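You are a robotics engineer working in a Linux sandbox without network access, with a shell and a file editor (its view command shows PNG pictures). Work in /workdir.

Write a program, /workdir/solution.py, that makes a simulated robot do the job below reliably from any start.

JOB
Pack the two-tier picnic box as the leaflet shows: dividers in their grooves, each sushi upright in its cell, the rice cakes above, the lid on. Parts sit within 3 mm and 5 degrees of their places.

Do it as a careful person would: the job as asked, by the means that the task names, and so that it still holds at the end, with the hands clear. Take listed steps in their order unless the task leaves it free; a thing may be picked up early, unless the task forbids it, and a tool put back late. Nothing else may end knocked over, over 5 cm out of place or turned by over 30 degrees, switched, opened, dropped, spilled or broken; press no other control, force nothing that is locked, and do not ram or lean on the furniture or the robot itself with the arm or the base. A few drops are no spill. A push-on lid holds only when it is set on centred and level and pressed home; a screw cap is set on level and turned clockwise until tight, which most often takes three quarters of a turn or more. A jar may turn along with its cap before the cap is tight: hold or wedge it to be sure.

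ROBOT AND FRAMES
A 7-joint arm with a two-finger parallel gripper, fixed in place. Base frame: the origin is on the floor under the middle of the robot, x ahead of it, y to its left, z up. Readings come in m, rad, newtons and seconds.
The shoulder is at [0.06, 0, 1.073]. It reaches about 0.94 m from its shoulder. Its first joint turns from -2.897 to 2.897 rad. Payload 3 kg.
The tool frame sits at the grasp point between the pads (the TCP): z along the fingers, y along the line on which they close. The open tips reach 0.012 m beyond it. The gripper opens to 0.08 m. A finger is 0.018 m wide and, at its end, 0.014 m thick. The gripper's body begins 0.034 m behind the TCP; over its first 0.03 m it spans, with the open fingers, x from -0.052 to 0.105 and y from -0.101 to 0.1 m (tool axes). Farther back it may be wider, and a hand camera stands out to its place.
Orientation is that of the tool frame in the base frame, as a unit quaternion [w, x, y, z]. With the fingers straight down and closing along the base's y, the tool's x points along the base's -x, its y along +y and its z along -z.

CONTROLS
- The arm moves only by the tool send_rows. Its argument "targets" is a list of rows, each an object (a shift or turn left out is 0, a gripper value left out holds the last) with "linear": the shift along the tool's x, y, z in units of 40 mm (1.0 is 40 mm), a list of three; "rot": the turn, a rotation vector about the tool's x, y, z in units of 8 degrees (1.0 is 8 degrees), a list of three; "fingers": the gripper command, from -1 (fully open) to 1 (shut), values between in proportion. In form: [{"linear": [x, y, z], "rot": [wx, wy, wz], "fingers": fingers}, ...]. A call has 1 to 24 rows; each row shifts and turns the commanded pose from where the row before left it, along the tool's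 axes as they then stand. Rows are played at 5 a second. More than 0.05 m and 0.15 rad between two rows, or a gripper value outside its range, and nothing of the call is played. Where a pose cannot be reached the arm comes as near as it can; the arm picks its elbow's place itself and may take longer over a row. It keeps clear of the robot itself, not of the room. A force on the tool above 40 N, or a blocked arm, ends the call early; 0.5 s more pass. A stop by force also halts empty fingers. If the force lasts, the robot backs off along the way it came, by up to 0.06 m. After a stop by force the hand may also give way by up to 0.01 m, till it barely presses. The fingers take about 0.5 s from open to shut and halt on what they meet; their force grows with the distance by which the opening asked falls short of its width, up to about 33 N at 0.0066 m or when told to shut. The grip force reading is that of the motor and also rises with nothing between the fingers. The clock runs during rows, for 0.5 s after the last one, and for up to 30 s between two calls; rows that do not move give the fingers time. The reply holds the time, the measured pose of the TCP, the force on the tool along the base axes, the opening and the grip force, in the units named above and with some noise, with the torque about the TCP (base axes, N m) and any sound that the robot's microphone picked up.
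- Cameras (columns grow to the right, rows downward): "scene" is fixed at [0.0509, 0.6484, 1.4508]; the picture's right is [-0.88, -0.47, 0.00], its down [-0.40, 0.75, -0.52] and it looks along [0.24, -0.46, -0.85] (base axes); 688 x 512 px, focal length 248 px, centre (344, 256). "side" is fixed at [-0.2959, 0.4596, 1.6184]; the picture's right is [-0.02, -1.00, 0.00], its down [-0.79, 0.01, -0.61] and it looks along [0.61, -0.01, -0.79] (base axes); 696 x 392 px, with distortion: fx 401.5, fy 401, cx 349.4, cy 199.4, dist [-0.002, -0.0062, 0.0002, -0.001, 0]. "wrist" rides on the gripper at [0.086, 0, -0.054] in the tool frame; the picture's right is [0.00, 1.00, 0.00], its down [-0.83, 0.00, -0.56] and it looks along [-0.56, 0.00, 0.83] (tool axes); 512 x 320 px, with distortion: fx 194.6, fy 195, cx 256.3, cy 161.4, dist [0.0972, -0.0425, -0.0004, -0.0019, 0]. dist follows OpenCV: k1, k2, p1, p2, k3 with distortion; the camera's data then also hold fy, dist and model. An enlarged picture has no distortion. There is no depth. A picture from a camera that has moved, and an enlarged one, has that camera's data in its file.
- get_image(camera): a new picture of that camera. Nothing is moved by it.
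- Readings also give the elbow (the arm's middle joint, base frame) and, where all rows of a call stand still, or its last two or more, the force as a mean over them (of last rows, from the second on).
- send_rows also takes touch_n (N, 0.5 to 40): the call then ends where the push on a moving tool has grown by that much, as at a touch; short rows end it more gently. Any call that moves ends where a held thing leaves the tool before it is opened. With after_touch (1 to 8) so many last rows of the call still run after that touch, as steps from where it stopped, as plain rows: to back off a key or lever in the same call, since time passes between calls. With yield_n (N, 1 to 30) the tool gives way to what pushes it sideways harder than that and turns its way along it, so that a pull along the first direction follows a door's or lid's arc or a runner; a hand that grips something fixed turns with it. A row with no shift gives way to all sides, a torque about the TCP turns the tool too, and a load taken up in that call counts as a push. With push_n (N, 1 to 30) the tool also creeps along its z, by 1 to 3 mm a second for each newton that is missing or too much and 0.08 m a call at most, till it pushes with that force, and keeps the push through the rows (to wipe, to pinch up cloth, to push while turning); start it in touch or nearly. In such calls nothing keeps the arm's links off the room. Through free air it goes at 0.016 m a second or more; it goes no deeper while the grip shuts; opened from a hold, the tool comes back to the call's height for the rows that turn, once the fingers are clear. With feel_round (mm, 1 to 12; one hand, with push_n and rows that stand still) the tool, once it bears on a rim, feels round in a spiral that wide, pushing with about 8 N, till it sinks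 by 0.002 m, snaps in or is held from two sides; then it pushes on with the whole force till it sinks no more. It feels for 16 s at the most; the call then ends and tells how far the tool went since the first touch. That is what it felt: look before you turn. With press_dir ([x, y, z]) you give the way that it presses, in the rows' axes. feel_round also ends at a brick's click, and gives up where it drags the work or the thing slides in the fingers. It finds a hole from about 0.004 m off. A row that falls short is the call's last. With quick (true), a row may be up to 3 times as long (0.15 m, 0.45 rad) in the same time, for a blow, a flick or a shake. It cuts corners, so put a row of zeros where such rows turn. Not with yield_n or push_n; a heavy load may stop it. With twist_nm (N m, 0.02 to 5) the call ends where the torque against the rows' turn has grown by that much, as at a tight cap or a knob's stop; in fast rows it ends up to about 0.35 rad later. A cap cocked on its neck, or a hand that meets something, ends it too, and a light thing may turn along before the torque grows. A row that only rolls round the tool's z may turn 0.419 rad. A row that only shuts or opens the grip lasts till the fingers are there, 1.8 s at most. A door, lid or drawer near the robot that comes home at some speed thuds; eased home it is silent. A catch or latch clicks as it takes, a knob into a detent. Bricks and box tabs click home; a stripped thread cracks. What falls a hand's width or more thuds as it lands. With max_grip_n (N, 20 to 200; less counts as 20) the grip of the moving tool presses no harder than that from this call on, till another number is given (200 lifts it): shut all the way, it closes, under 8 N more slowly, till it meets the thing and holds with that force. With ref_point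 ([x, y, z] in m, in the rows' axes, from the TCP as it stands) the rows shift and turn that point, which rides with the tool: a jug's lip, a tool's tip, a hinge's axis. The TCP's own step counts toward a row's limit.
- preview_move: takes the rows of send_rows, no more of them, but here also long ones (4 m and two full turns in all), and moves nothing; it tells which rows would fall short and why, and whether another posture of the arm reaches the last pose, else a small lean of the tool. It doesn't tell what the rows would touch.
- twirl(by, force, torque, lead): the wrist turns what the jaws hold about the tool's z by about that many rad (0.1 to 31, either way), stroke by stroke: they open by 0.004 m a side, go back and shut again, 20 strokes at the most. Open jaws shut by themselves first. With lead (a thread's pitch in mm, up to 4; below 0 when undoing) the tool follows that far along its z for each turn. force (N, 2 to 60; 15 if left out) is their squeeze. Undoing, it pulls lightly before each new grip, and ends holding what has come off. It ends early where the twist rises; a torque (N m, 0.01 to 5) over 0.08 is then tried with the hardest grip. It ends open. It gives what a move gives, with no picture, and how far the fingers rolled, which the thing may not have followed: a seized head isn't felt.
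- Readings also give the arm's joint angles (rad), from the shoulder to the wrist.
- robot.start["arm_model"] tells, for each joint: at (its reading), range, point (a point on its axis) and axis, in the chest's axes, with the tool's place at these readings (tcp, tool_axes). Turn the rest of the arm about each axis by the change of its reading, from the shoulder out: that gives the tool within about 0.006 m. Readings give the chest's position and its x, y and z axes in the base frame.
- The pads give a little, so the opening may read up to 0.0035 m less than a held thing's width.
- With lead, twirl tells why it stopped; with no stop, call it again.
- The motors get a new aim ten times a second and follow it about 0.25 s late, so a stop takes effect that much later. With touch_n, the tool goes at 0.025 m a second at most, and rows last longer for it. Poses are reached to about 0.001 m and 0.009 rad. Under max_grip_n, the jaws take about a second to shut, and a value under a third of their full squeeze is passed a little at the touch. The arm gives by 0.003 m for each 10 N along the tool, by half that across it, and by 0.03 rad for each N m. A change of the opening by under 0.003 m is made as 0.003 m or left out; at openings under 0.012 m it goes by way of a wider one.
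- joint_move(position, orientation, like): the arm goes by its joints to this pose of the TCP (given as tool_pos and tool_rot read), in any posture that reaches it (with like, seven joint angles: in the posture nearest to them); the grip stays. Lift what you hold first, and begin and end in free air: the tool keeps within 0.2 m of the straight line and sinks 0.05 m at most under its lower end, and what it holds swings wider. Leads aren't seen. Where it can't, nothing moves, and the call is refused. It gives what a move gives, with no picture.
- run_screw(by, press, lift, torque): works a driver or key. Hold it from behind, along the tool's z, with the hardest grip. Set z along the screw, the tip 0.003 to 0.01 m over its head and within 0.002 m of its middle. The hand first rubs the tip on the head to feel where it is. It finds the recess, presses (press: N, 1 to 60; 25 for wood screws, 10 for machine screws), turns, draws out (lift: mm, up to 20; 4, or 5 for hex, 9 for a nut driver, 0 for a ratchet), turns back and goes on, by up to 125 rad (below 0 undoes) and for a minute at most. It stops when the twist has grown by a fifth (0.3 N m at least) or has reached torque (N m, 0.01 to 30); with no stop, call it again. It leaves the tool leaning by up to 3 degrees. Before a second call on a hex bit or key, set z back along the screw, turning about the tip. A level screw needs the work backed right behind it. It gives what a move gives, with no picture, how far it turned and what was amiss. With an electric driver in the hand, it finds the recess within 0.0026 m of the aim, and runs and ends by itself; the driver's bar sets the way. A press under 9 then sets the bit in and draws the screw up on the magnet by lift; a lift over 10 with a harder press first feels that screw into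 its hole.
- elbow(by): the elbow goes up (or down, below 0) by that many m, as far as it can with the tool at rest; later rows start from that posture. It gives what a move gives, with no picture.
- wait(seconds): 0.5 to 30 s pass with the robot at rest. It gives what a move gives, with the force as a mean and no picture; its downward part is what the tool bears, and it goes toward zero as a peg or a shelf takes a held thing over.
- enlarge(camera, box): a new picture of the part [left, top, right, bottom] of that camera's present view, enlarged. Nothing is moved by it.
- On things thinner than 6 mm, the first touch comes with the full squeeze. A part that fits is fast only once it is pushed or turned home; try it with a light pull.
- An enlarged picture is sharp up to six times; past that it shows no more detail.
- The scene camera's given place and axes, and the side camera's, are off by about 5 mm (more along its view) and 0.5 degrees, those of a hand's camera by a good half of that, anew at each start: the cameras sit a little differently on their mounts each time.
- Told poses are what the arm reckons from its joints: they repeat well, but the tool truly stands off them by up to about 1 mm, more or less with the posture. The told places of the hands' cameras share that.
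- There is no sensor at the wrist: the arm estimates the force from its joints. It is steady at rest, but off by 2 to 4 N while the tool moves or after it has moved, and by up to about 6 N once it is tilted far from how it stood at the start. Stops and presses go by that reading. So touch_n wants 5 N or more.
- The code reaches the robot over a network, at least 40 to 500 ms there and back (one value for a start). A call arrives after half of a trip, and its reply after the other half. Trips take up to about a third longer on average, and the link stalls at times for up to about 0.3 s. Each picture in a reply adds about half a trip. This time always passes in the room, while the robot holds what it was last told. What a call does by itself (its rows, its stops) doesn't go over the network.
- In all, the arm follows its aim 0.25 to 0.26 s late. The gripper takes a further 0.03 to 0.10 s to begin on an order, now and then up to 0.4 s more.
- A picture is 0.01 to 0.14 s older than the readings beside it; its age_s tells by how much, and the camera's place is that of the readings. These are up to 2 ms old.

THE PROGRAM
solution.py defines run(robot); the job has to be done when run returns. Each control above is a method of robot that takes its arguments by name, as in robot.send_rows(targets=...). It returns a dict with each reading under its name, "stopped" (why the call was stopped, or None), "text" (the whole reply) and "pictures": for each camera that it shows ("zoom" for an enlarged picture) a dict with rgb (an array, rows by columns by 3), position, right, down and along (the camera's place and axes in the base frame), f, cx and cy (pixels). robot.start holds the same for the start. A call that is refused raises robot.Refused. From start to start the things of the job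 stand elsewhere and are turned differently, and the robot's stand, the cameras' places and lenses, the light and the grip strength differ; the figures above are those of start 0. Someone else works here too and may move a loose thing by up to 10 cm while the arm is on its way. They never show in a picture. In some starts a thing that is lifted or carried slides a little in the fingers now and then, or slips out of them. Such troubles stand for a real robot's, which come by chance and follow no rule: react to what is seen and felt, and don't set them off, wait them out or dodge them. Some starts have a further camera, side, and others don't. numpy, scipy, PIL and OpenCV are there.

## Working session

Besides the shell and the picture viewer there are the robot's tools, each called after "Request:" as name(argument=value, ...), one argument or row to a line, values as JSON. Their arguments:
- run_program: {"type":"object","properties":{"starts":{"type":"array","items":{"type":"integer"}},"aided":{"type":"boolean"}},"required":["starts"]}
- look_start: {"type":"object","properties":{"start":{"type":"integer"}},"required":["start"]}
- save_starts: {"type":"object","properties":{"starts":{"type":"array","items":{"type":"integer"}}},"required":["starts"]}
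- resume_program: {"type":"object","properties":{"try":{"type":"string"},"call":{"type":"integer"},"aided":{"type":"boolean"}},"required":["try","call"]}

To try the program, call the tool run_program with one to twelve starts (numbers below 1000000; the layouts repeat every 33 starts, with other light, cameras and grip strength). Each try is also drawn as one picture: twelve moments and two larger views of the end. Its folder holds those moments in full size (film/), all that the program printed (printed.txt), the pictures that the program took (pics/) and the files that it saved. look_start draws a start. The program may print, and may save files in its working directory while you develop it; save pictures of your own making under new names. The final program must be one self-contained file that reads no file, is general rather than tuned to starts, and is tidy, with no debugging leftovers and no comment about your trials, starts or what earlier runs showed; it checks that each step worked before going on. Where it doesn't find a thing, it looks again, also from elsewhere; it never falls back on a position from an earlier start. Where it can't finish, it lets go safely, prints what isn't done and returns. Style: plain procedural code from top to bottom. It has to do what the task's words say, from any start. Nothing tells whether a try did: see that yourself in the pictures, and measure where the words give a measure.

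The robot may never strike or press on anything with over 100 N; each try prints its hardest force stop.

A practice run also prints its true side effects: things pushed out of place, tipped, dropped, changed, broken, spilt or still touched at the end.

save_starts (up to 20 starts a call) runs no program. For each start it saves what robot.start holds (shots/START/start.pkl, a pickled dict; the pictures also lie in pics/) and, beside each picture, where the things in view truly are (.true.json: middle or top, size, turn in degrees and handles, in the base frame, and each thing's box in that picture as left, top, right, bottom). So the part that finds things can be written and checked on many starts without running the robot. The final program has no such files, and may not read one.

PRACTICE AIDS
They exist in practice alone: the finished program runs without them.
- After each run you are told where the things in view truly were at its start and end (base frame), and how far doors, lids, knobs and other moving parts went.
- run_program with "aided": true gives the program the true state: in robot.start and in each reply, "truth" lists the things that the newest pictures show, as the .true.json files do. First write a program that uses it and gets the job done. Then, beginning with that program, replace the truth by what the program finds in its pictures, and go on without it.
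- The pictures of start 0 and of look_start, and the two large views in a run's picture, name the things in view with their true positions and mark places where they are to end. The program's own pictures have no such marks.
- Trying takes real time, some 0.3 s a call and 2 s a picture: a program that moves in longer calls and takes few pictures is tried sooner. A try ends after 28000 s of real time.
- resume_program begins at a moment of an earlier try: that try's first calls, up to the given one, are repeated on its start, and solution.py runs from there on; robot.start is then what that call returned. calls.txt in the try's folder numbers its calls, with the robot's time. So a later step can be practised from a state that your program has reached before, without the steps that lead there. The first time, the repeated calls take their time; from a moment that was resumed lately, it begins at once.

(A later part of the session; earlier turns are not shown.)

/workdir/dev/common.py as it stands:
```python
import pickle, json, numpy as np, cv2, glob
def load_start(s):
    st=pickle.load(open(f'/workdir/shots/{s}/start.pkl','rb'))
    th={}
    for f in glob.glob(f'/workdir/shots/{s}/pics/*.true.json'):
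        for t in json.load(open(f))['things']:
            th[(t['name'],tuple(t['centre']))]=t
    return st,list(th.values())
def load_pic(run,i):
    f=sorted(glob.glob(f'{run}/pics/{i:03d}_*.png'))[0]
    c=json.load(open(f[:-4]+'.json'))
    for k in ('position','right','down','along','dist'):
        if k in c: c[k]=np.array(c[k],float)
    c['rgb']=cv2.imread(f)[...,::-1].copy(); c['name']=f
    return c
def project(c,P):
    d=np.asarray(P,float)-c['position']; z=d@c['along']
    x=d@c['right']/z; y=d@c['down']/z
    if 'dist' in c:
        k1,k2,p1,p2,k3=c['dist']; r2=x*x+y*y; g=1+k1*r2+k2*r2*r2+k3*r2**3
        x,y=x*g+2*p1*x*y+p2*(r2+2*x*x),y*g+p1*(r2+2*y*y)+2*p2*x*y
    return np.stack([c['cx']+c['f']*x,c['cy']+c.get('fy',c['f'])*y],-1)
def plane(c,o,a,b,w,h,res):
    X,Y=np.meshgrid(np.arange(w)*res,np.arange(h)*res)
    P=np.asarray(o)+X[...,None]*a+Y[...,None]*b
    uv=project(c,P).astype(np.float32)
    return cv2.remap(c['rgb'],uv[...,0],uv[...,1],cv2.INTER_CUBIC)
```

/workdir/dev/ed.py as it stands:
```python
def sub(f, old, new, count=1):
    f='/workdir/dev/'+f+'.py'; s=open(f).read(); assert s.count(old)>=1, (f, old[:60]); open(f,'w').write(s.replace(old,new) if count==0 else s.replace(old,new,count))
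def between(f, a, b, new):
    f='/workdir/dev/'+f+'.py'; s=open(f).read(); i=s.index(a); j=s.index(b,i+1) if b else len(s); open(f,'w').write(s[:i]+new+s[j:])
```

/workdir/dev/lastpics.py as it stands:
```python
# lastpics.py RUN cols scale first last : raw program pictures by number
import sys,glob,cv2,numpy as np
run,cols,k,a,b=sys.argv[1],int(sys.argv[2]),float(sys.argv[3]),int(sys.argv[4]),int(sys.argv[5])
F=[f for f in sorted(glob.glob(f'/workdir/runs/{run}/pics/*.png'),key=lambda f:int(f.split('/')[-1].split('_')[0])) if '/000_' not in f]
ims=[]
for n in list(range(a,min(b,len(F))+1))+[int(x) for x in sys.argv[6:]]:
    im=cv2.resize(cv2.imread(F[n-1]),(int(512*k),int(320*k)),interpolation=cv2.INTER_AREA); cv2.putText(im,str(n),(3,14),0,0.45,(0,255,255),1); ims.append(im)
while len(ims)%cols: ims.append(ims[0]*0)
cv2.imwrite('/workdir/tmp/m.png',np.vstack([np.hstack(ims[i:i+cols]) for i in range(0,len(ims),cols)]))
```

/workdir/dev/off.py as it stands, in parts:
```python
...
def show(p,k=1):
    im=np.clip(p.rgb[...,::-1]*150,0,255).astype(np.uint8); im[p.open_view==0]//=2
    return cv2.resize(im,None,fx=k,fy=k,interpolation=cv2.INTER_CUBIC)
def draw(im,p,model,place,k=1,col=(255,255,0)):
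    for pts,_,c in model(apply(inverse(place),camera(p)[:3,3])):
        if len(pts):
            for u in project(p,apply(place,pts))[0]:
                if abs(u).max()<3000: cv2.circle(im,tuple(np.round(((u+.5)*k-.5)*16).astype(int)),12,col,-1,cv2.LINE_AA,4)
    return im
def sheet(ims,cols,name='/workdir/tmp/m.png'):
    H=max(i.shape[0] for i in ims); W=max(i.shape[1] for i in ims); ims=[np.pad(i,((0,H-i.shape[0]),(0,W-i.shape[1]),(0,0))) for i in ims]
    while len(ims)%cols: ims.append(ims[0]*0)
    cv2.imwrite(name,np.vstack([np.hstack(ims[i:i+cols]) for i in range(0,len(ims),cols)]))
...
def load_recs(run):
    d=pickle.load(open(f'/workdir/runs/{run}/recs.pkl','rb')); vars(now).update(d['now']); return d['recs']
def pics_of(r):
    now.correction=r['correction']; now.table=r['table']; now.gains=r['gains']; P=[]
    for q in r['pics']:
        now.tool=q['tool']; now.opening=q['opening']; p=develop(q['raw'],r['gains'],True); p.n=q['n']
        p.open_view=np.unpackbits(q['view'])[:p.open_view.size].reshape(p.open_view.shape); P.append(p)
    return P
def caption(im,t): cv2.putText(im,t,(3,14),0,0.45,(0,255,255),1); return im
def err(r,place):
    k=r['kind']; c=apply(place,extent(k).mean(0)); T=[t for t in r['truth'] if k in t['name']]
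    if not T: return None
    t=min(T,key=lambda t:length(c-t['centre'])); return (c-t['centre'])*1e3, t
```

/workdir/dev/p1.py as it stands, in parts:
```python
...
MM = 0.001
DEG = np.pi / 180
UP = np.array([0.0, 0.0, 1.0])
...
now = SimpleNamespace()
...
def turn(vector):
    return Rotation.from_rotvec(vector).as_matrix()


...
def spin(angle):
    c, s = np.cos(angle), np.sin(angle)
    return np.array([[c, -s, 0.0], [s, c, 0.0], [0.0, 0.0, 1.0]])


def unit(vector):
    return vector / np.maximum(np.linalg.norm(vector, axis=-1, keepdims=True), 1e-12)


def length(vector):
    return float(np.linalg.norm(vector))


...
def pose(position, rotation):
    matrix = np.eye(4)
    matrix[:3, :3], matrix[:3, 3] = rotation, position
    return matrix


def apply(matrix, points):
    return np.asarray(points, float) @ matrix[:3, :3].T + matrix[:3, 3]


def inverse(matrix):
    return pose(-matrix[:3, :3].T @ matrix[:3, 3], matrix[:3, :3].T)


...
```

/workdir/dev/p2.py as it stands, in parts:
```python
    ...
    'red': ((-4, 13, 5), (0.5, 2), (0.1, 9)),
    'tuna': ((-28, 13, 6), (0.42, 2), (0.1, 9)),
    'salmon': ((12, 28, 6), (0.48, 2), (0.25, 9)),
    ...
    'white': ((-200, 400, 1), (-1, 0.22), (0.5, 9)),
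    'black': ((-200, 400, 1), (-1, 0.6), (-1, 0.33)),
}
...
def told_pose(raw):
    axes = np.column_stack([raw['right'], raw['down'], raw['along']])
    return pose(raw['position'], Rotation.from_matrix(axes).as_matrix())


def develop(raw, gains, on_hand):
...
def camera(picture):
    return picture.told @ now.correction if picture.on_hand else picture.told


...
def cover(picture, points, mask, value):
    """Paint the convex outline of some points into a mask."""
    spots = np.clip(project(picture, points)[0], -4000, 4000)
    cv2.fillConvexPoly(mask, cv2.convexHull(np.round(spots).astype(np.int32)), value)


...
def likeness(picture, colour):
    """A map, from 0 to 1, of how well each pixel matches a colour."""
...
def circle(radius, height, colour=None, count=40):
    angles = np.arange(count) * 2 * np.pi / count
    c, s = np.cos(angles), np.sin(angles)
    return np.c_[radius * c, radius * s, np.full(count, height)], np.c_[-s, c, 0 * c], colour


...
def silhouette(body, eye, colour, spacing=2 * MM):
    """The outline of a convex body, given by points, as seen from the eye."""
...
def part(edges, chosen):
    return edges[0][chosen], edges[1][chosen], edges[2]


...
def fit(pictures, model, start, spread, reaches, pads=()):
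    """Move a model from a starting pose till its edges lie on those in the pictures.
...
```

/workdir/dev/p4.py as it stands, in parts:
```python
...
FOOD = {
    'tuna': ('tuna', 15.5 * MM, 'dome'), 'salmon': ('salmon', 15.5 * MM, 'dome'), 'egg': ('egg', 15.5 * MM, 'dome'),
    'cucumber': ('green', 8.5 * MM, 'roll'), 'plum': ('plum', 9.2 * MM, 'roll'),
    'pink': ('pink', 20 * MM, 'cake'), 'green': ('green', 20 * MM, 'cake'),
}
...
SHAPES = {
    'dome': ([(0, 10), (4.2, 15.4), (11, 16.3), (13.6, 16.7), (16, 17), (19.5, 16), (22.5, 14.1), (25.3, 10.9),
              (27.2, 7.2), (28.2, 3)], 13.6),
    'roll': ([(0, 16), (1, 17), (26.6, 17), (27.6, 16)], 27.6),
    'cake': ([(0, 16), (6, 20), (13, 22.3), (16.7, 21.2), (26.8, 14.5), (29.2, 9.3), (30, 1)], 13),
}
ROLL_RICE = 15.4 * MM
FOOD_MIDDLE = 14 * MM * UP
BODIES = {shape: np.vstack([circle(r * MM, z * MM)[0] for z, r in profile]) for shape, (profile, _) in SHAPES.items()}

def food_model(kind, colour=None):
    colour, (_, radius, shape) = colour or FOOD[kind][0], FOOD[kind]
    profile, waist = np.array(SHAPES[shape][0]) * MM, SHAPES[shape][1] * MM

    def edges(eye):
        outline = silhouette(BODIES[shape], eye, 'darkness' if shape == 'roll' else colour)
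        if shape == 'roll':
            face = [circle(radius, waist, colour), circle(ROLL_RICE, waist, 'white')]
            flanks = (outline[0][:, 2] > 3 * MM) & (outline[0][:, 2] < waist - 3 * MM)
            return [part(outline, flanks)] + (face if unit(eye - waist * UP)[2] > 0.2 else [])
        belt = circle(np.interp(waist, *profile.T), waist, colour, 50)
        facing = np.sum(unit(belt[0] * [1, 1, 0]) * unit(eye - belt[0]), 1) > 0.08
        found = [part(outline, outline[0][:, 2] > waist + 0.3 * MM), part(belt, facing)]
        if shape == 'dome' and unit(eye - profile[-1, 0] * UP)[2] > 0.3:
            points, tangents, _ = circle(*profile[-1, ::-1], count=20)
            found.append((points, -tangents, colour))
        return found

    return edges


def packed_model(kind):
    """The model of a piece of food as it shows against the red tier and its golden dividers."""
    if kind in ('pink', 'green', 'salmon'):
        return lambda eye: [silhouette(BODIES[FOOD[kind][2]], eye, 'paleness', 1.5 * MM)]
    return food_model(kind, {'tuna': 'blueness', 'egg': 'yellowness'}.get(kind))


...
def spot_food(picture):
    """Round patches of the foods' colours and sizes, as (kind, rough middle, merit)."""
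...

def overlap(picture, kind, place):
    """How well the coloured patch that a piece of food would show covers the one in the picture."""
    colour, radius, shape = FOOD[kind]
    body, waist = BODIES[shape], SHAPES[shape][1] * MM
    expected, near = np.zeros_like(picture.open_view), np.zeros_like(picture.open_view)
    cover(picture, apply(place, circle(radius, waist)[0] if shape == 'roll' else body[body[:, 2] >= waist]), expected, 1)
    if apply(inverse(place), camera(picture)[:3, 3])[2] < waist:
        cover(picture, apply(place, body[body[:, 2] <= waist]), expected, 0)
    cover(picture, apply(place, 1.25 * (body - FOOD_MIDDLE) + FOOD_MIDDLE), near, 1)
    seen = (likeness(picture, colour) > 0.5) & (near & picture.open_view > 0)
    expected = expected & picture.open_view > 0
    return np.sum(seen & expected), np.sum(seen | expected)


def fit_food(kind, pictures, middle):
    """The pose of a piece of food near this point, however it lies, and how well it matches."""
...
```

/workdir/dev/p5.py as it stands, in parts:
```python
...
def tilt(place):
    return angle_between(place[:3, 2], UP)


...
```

```bash
cd /workdir && cat > tmp/t31.py <<'E'
import sys,json; sys.path.insert(0,'/workdir/dev')
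from off import *
R=load_recs('027_start13'); r=[r for r in R if r['tag']=='food'][-1]; pics_of(r)
raw=load_pic('/workdir/runs/027_start13/pics/291_wrist.png'); now.tool=told_pose(raw)@inverse(now.mount); now.opening=0.08
p=develop(raw,now.gains,True)
for k,m,s in spot_food(p): print(k,m,round(s,2))
u=project(p,np.array([.2396,.4697,.775]))[0]; print(u); u=u.astype(int)
print(p.hsv[u[1]-12:u[1]+13:3,u[0]].round(2))
cv2.imwrite('tmp/m.png',show(p,2))
E
grep -n "def load_pic" -A6 dev/common.py; python3 tmp/t31.py
```

```text
9:def load_pic(run,i):
10-    f=sorted(glob.glob(f'{run}/pics/{i:03d}_*.png'))[0]
11-    c=json.load(open(f[:-4]+'.json'))
12-    for k in ('position','right','down','along','dist'):
13-        if k in c: c[k]=np.array(c[k],float)
14-    c['rgb']=cv2.imread(f)[...,::-1].copy(); c['name']=f
15-    return cTraceback (most recent call last):
  File "/workdir/tmp/t31.py", line 4, in <module>
    raw=load_pic('/workdir/runs/027_start13/pics/291_wrist.png'); now.tool=told_pose(raw)@inverse(now.mount); now.opening=0.08
TypeError: load_pic() missing 1 required positional argument: 'i'
```

```bash
cd /workdir && sed -i "s#load_pic('/workdir/runs/027_start13/pics/291_wrist.png')#load_pic('/workdir/runs/027_start13',291)#" tmp/t31.py && python3 tmp/t31.py
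```

```text
cucumber [0.2774 0.5009 0.771 ] 1.0
salmon [0.239  0.6313 0.763 ] 0.88
tuna [0.6166 0.3512 0.763 ] 0.81
tuna [0.6327 0.4296 0.763 ] 0.66
tuna [0.7082 0.3554 0.763 ] 0.63
tuna [0.5936 0.4393 0.763 ] 0.57
tuna [0.5819 0.3789 0.763 ] 0.51
[544.9691 141.3917]Traceback (most recent call last):
  File "/workdir/tmp/t31.py", line 8, in <module>
    print(p.hsv[u[1]-12:u[1]+13:3,u[0]].round(2))
          ~~~~~^^^^^^^^^^^^^^^^^^^^^^^^
IndexError: index 544 is out of bounds for axis 1 with size 512
```

View /workdir/tmp/m.png

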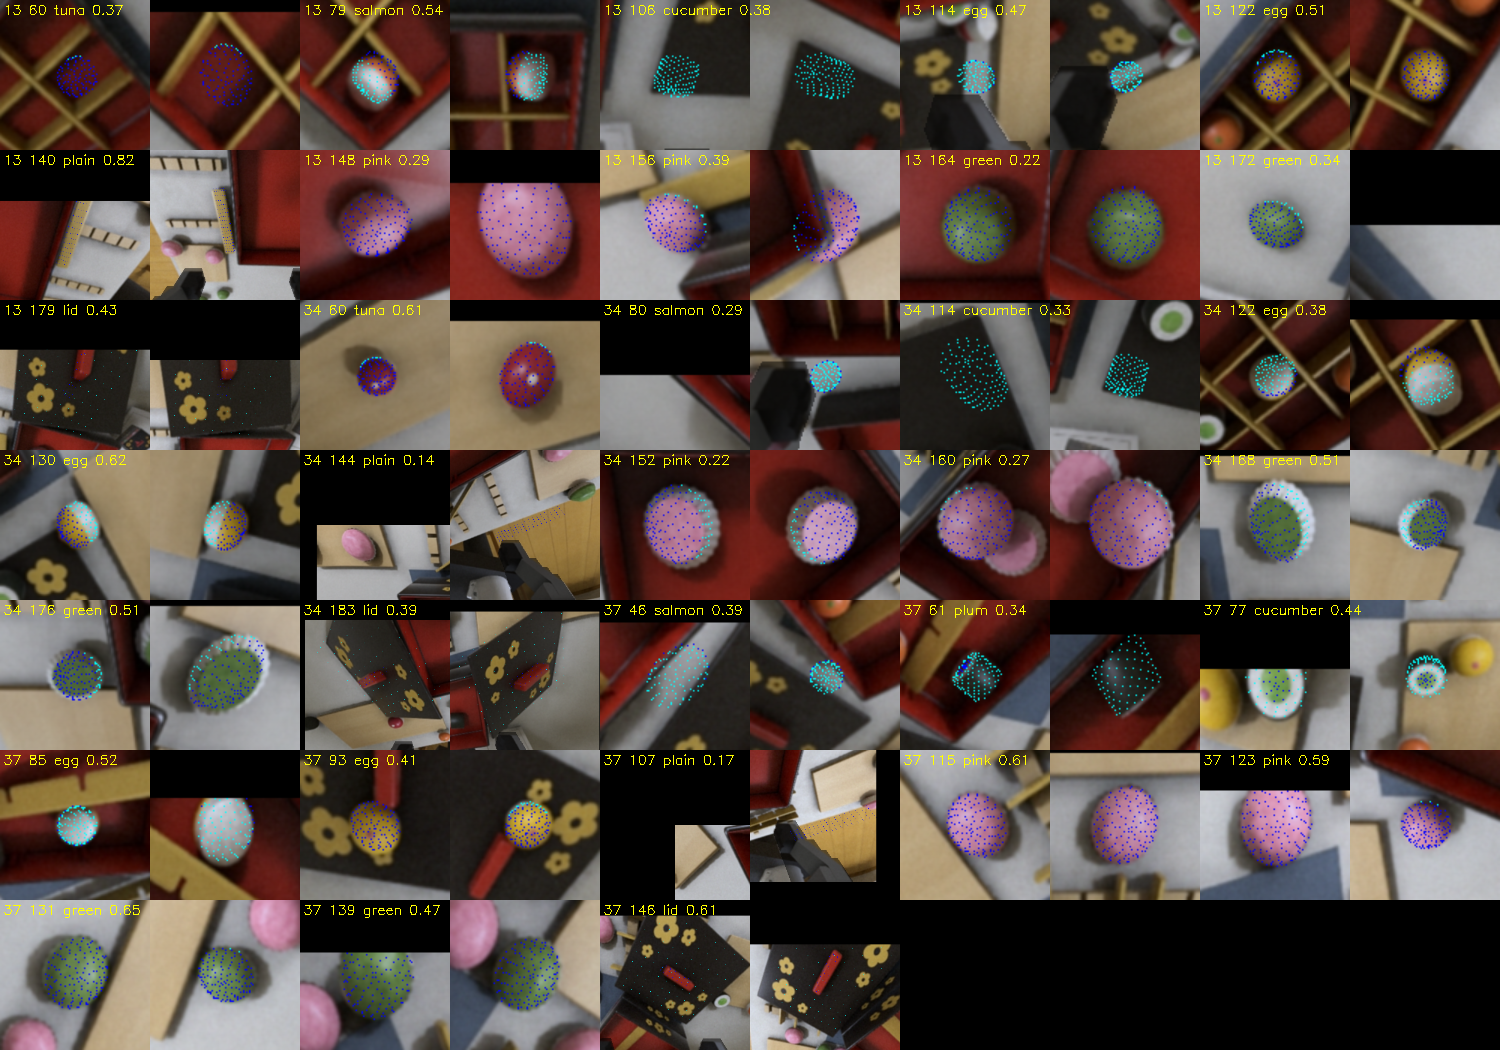

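```bash
cd /workdir && python3 dev/lastpics.py 027_start13 3 0.9 88 91 4 5
```

```text
(no output)
```

View /workdir/tmp/m.png

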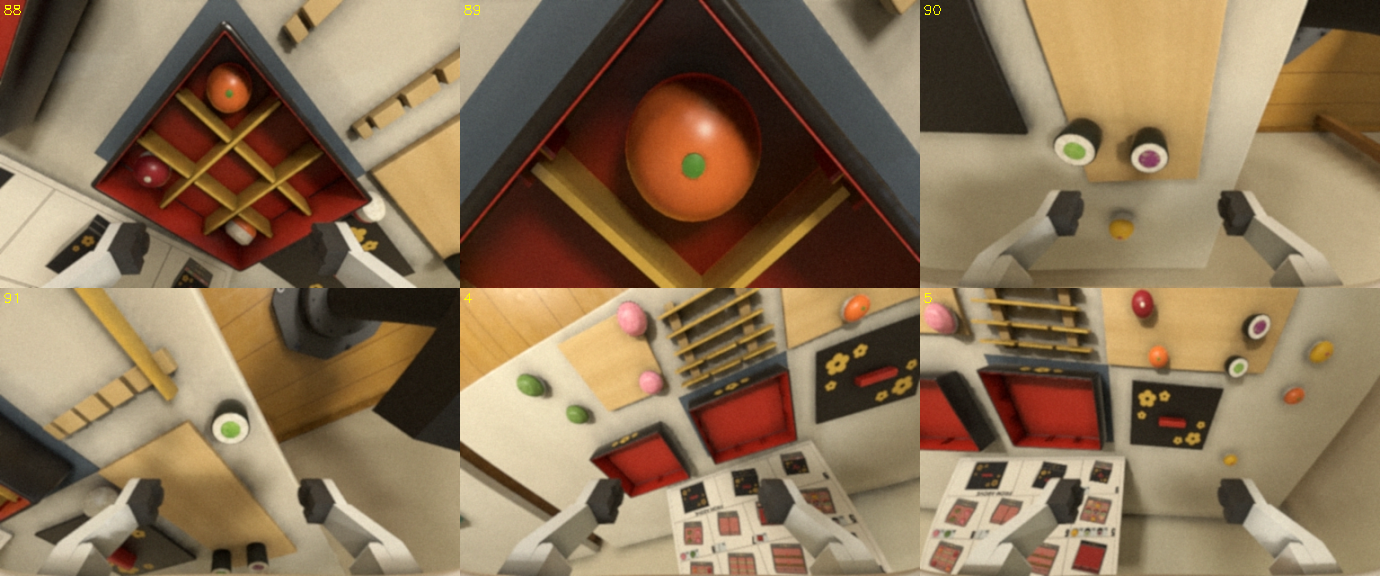

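```bash
cd /workdir && f=$(python3 -c "
import glob
F=[f for f in sorted(glob.glob('runs/027_start13/pics/*.png'),key=lambda f:int(f.split('/')[-1].split('_')[0])) if '/000_' not in f]; print(int(F[89].split('/')[-1][:3]))"); echo $f; sed -i "s/,291)/,$f)/" tmp/t31.py; python3 tmp/t31.py
```

```text
330
cucumber [0.2903 0.5036 0.771 ] 1.0
plum [0.2386 0.4652 0.771 ] 0.97
egg [0.1782 0.5762 0.763 ] 0.88
[249.5483 182.3889]
[[341.81   0.15   0.85]
 [324.55   0.27   0.8 ]
 [317.62   0.37   0.76]
 [316.04   0.39   0.71]
 [319.9    0.36   0.7 ]
 [313.52   0.1    0.95]
 [247.43   0.03   1.18]
 [ 35.07   0.17   0.77]
 [ 35.78   0.46   0.64]]
```

```bash
cd /workdir && cat > tmp/t32.py <<'E'
import sys,os; sys.path.insert(0,'/workdir/dev')
from off import *
np.set_printoptions(precision=2)
seen=set()
for run in sorted(os.listdir('runs'))[::-1]:
    if run[4:] in seen or not os.path.exists(f'runs/{run}/recs.pkl'): continue
    R=load_recs(run); out={}
    for r in R:
        if r['tag']=='inspect' and r['kind'] in('tuna','egg','salmon') and r['kind'] not in out:
            p=pics_of(r)[0]; T=r['place']
            def at(pts):
                u=np.round(project(p,apply(T,pts))[0]).astype(int); u=u[(u>=0).all(1)&(u<p.size).all(1)]; h=p.hsv[u[:,1],u[:,0]].copy(); h[:,0]=(h[:,0]+120)%360-120; return h
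            a=at(np.vstack([circle(q*MM,.024)[0] for q in(5,8,11,13)])); b=at(np.vstack([circle(q*MM,.008)[0] for q in(22,25,28,40,50)]))
            red=b[(b[:,0]<15)&(b[:,1]>.5)]; gold=b[(b[:,0]>30)&(b[:,0]<70)&(b[:,1]>.3)]
            q=lambda h,i:np.percentile(h[:,i],[10,50,90]) if len(h) else ''
            out[r['kind']]=f"{r['kind'][:3]} h{q(a,0).round(0)} s{q(a,1)}"+(f" red h{q(red,0).round(0)} s{q(red,1)[1]:.2f} v{q(red,2)}" if r['kind']=='tuna' else f" gold h{q(gold,0)} s{q(gold,1)}" if r['kind']=='egg' else '')
    if out: seen.add(run[4:]); print(run,' | '.join(v for k,v in out.items() if k!='salmon'))
E
python3 tmp/t32.py
```

```text
027_start37 tun h[-9. -6. -3.] s[0.55 0.68 0.78] red h[ 5.  7. 11.] s0.72 v[0.32 0.51 1.07]
027_start34 tun h[-9. -4. -2.] s[0.49 0.67 0.77] red h[ 5.  9. 14.] s0.68 v[0.27 0.49 0.77]
027_start13 tun h[-9. -5. -2.] s[0.53 0.7  0.83] red h[ 4.  7. 12.] s0.74 v[0.28 0.53 0.81]
022_start8 tun h[-8. -3. 17.] s[0.39 0.69 0.82] red h[ 4. 10. 14.] s0.74 v[0.14 0.27 0.49] | egg h[14. 41. 48.] s[0.49 0.77 0.9 ] gold h[31.21 39.   48.13] s[0.58 0.72 0.85]
020_start6 tun h[-11.  -7.  -4.] s[0.53 0.67 0.82] red h[ 3.  6. 13.] s0.65 v[0.3  0.38 0.74] | egg h[44. 52. 71.] s[0.45 0.68 0.78] gold h[33.25 37.91 51.01] s[0.47 0.63 0.7 ]
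020_start42 tun h[-10.  -5.  -2.] s[0.54 0.69 0.87] red h[ 3.  7. 13.] s0.78 v[0.17 0.25 0.57]
015_start2 tun h[-9. -5.  3.] s[0.43 0.69 0.8 ] red h[ 4. 10. 13.] s0.76 v[0.11 0.28 0.68]
015_start16 tun h[-11.  -4.   3.] s[0.47 0.65 0.73] red h[ 5. 11. 13.] s0.77 v[0.08 0.17 0.44]
```

```bash
cd /workdir; ls runs/020_start6; cat dev/ed.py
```

```text
--
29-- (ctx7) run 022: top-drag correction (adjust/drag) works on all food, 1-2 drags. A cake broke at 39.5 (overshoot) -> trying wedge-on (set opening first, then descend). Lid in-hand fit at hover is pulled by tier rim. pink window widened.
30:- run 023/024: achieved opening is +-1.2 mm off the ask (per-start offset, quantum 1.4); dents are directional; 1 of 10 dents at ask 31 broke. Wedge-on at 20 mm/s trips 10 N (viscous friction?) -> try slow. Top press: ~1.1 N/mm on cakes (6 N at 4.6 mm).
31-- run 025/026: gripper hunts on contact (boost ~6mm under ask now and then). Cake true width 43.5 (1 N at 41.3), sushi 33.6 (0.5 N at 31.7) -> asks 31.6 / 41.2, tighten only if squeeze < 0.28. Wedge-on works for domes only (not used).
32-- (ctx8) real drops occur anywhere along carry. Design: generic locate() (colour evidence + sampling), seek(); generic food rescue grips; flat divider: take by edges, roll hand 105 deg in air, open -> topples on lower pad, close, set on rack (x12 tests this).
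calls.txt
film
film.png
log.txt
pics
printed.txt
recs.pkl
solution.py
def sub(f, old, new, count=1):
    f='/workdir/dev/'+f+'.py'; s=open(f).read(); assert s.count(old)>=1, (f, old[:60]); open(f,'w').write(s.replace(old,new) if count==0 else s.replace(old,new,count))
def between(f, a, b, new):
    f='/workdir/dev/'+f+'.py'; s=open(f).read(); i=s.index(a); j=s.index(b,i+1) if b else len(s); open(f,'w').write(s[:i]+new+s[j:])
```

```bash
cd /workdir && mkdir -p bak && cp -r dev bak/dev_ctx9
cat > tmp/t33.py <<'E'
# refit recorded food pictures: errors and merits
import sys,os; sys.path.insert(0,'/workdir/dev')
from off import *
out={}
for run in ['020_start6','020_start42','020_start16','022_start8','021_start9','027_start34','027_start37','027_start13']:
    for r in load_recs(run):
        if r['tag']=='food':
            P=pics_of(r); T,m=fit_food(r['kind'],P,r['start'][:3,3]); e=err(r,T)
            out.setdefault(r['kind'],[]).append([m,tilt(T)/DEG,*(np.abs(e[0]) if e and length(e[0])<20 else [np.nan]*3), length(apply(T,FOOD_MIDDLE)-apply(r['place'],FOOD_MIDDLE))*1e3])
np.set_printoptions(precision=2)
for k,v in out.items():
    v=np.array(v); print(k,len(v),'merit',np.sort(v[:,0])[[0,1,len(v)//2]],'tilts',np.sort(v[:,1])[-3:].round(),'err',np.nanmean(v[:,2:5],0) if np.isfinite(v[:,2]).any() else '','chg',v[:,5].max().round(1))
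E
python3 tmp/t33.py 2>&1 | tail -8
```

```text
tuna 13 merit [0.83 0.83 0.95] tilts [0. 0. 0.] err [0.61 0.65 0.42] chg 0.0
salmon 14 merit [0.83 0.83 0.96] tilts [0. 0. 0.] err [0.68 0.71 0.38] chg 0.0
plum 6 merit [0.14 0.17 0.84] tilts [  0.  90. 109.] err  chg 0.0
cucumber 10 merit [0.8  0.82 0.84] tilts [ 1. 22. 23.] err [0.75 1.03 0.7 ] chg 0.0
egg 11 merit [0.81 0.82 0.89] tilts [0. 0. 3.] err [0.76 0.95 0.31] chg 0.0
pink 12 merit [0.85 0.85 0.93] tilts [25. 27. 32.] err  chg 4.9
green 10 merit [0.9  0.9  0.97] tilts [ 0.  0. 21.] err  chg 0.0
```

```bash
cd /workdir && cat > tmp/e1.py <<'E'
import sys; sys.path.insert(0,'/workdir/dev')
from ed import *
sub('p2',"'tuna': ((-28, 13, 6), (0.42, 2), (0.1, 9)),","'tuna': ((-30, 3, 6), (0.42, 2), (0.1, 9)),")
between('p4','def food_model','def packed_model','''def food_model(kind, colour=None, boxed=False):
    """The edges of a piece of food; against the dark box, those of its white part too."""
    colour, (_, radius, shape) = colour or FOOD[kind][0], FOOD[kind]
    profile, waist = np.array(SHAPES[shape][0]) * MM, SHAPES[shape][1] * MM

    def edges(eye):
        outline = silhouette(BODIES[shape], eye, 'darkness' if shape == 'roll' else colour)
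        heights, above, below = outline[0][:, 2], unit(eye - profile[-1, 0] * UP)[2], -unit(eye)[2]
        if shape == 'roll':
            face = [circle(radius, waist, colour), circle(ROLL_RICE, waist, 'white')] if above > 0.2 else []
            return face + [part(outline, ((heights > 3 * MM) | (above < 0.4)) & ((heights < waist - 3 * MM) | (above < 0)))]
        belt = circle(np.interp(waist, *profile.T), waist, colour, 50)
        facing = np.sum(unit(belt[0] * [1, 1, 0]) * unit(eye - belt[0]), 1) > 0.08
        found = [part(outline, heights > waist + 0.3 * MM), part(belt, facing)]
        if shape == 'dome' and above > 0.3 or shape == 'cake' and below > 0.2:
            points, tangents, _ = circle(*profile[-1 if shape == 'dome' else 0, ::-1], count=20)
            found.append((points, -tangents, colour))
        if boxed:
            found.append(part((*outline[:2], 'paleness'), heights < waist - MM))
        return found

    return edges


''')
between('p4','def overlap',None,'''def overlap(pictures, kind, place):
    """From 0 to 1: how well the colours that a piece of food would show agree with those in the pictures."""
    colour, radius, shape = FOOD[kind]
    body, waist, both, either = BODIES[shape], SHAPES[shape][1] * MM, 0, 1
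    for picture in pictures:
        eye, (expected, near) = apply(inverse(place), camera(picture)[:3, 3]), np.zeros((2, *picture.open_view.shape), np.uint8)
        lower, upper = body[body[:, 2] <= waist], body[body[:, 2] >= waist]
        if shape == 'roll':
            layers = [(body, 2)] + [(upper, 0), (circle(radius, waist)[0], 1)] * int(eye[2] > waist)
        else:
            layers = [(lower, 2), (upper, 1)][::1 if eye[2] > waist else -1]
            layers += [(body[body[:, 2] == 0], 1)] * int(shape == 'cake' and eye[2] < 0)
        for points, value in layers:
            cover(picture, apply(place, points), expected, value)
        cover(picture, apply(place, 1.25 * (body - FOOD_MIDDLE) + FOOD_MIDDLE), near, 1)
        expected *= picture.open_view
        seen = (likeness(picture, colour) > 0.5) & (near & picture.open_view > 0)
        plain = likeness(picture, 'black' if shape == 'roll' else 'rice')[expected == 2]
        both += np.sum(seen & (expected == 1)) + 0.25 * plain.sum()
        either += np.sum(seen | (expected == 1)) + 0.25 * plain.size
    return both / either


def fit_food(kind, pictures, middle, boxed=False):
    """The pose of a piece of food near this point, however it lies, and how well it matches."""
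    model, results = food_model(kind, boxed=boxed), []

    def attempt(middle, tilt, spread, bonus):
        start = pose(middle - turn(tilt) @ FOOD_MIDDLE, turn(tilt))
        place, share = fit(pictures, model, start, [20 * MM] * 3 + [spread] * 2 + [0], np.array([9, 6, 3, 2, 1]) * MM)
        results.append((0.3 * share + 0.7 * overlap(pictures, kind, place) + bonus, place))

    attempt(middle, np.zeros(3), 0, 0.035)
    for tilt, count in ((0, 1), (35, 5), (80, 6), (125, 6), (165, 3)):
        merit, place = max(results, key=lambda result: result[0])
        if merit > 0.9 and tilt:
            break
        for heading in np.arange(count) * 2 * np.pi / count:
            attempt(apply(place, FOOD_MIDDLE) if merit > 0.5 else middle, spin(heading)[:, 0] * tilt * DEG, 40 * DEG, 0.0)
    return max(results, key=lambda result: result[0])[::-1]
''')
sub('p2',"    'black': (","    'rice': ((-200, 400, 1), (-1, 0.33), (0.2, 9)),\n    'black': (")
E
python3 tmp/e1.py; python3 tmp/t33.py 2>&1 | tail -8
```

```text
tuna 13 merit [0.71 0.73 0.81] tilts [0. 0. 0.] err [0.67 0.76 0.32] chg 0.9
salmon 14 merit [0.83 0.83 0.95] tilts [0. 0. 0.] err [0.68 0.71 0.38] chg 0.0
plum 6 merit [0.11 0.37 0.7 ] tilts [  0. 106. 126.] err  chg 10.5
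cucumber 10 merit [0.72 0.72 0.79] tilts [ 1. 21. 25.] err [0.65 1.11 0.72] chg 1.6
egg 11 merit [0.81 0.82 0.89] tilts [0. 0. 3.] err [0.76 0.95 0.31] chg 0.0
pink 12 merit [0.85 0.85 0.93] tilts [25. 27. 32.] err  chg 4.9
green 10 merit [0.9  0.9  0.97] tilts [ 0.  0. 21.] err  chg 0.0
```

```bash
cd /workdir && cat > tmp/t34.py <<'E'
import sys,os; sys.path.insert(0,'/workdir/dev')
from off import *
ims=[]
for run in ['020_start6','020_start16','022_start8','021_start9','027_start34','027_start37']:
    got=set()
    for r in load_recs(run):
        if r['tag']=='food' and r['kind'] in('tuna','plum') and r['kind'] not in got:
            got.add(r['kind']); P=pics_of(r); T,m=fit_food(r['kind'],P,r['start'][:3,3])
            if r['kind']=='tuna' and (m>0.78 or len(ims)>6): continue
            for p in P[:1+(m<.5)]:
                im=draw(show(p),p,food_model(r['kind']),T); k=likeness(p,'tuna' if r['kind']=='tuna' else 'black')
                ims.append(caption(cv2.resize(np.hstack([im[:,96:416],np.dstack([k*255]*3).astype(np.uint8)[:,96:416]]),None,fx=.55,fy=.55),f"{run[9:]} {p.n} {r['kind']} {m:.2f}"))
sheet(ims,4)
E
python3 tmp/t34.py
```

```text
(no output)
```

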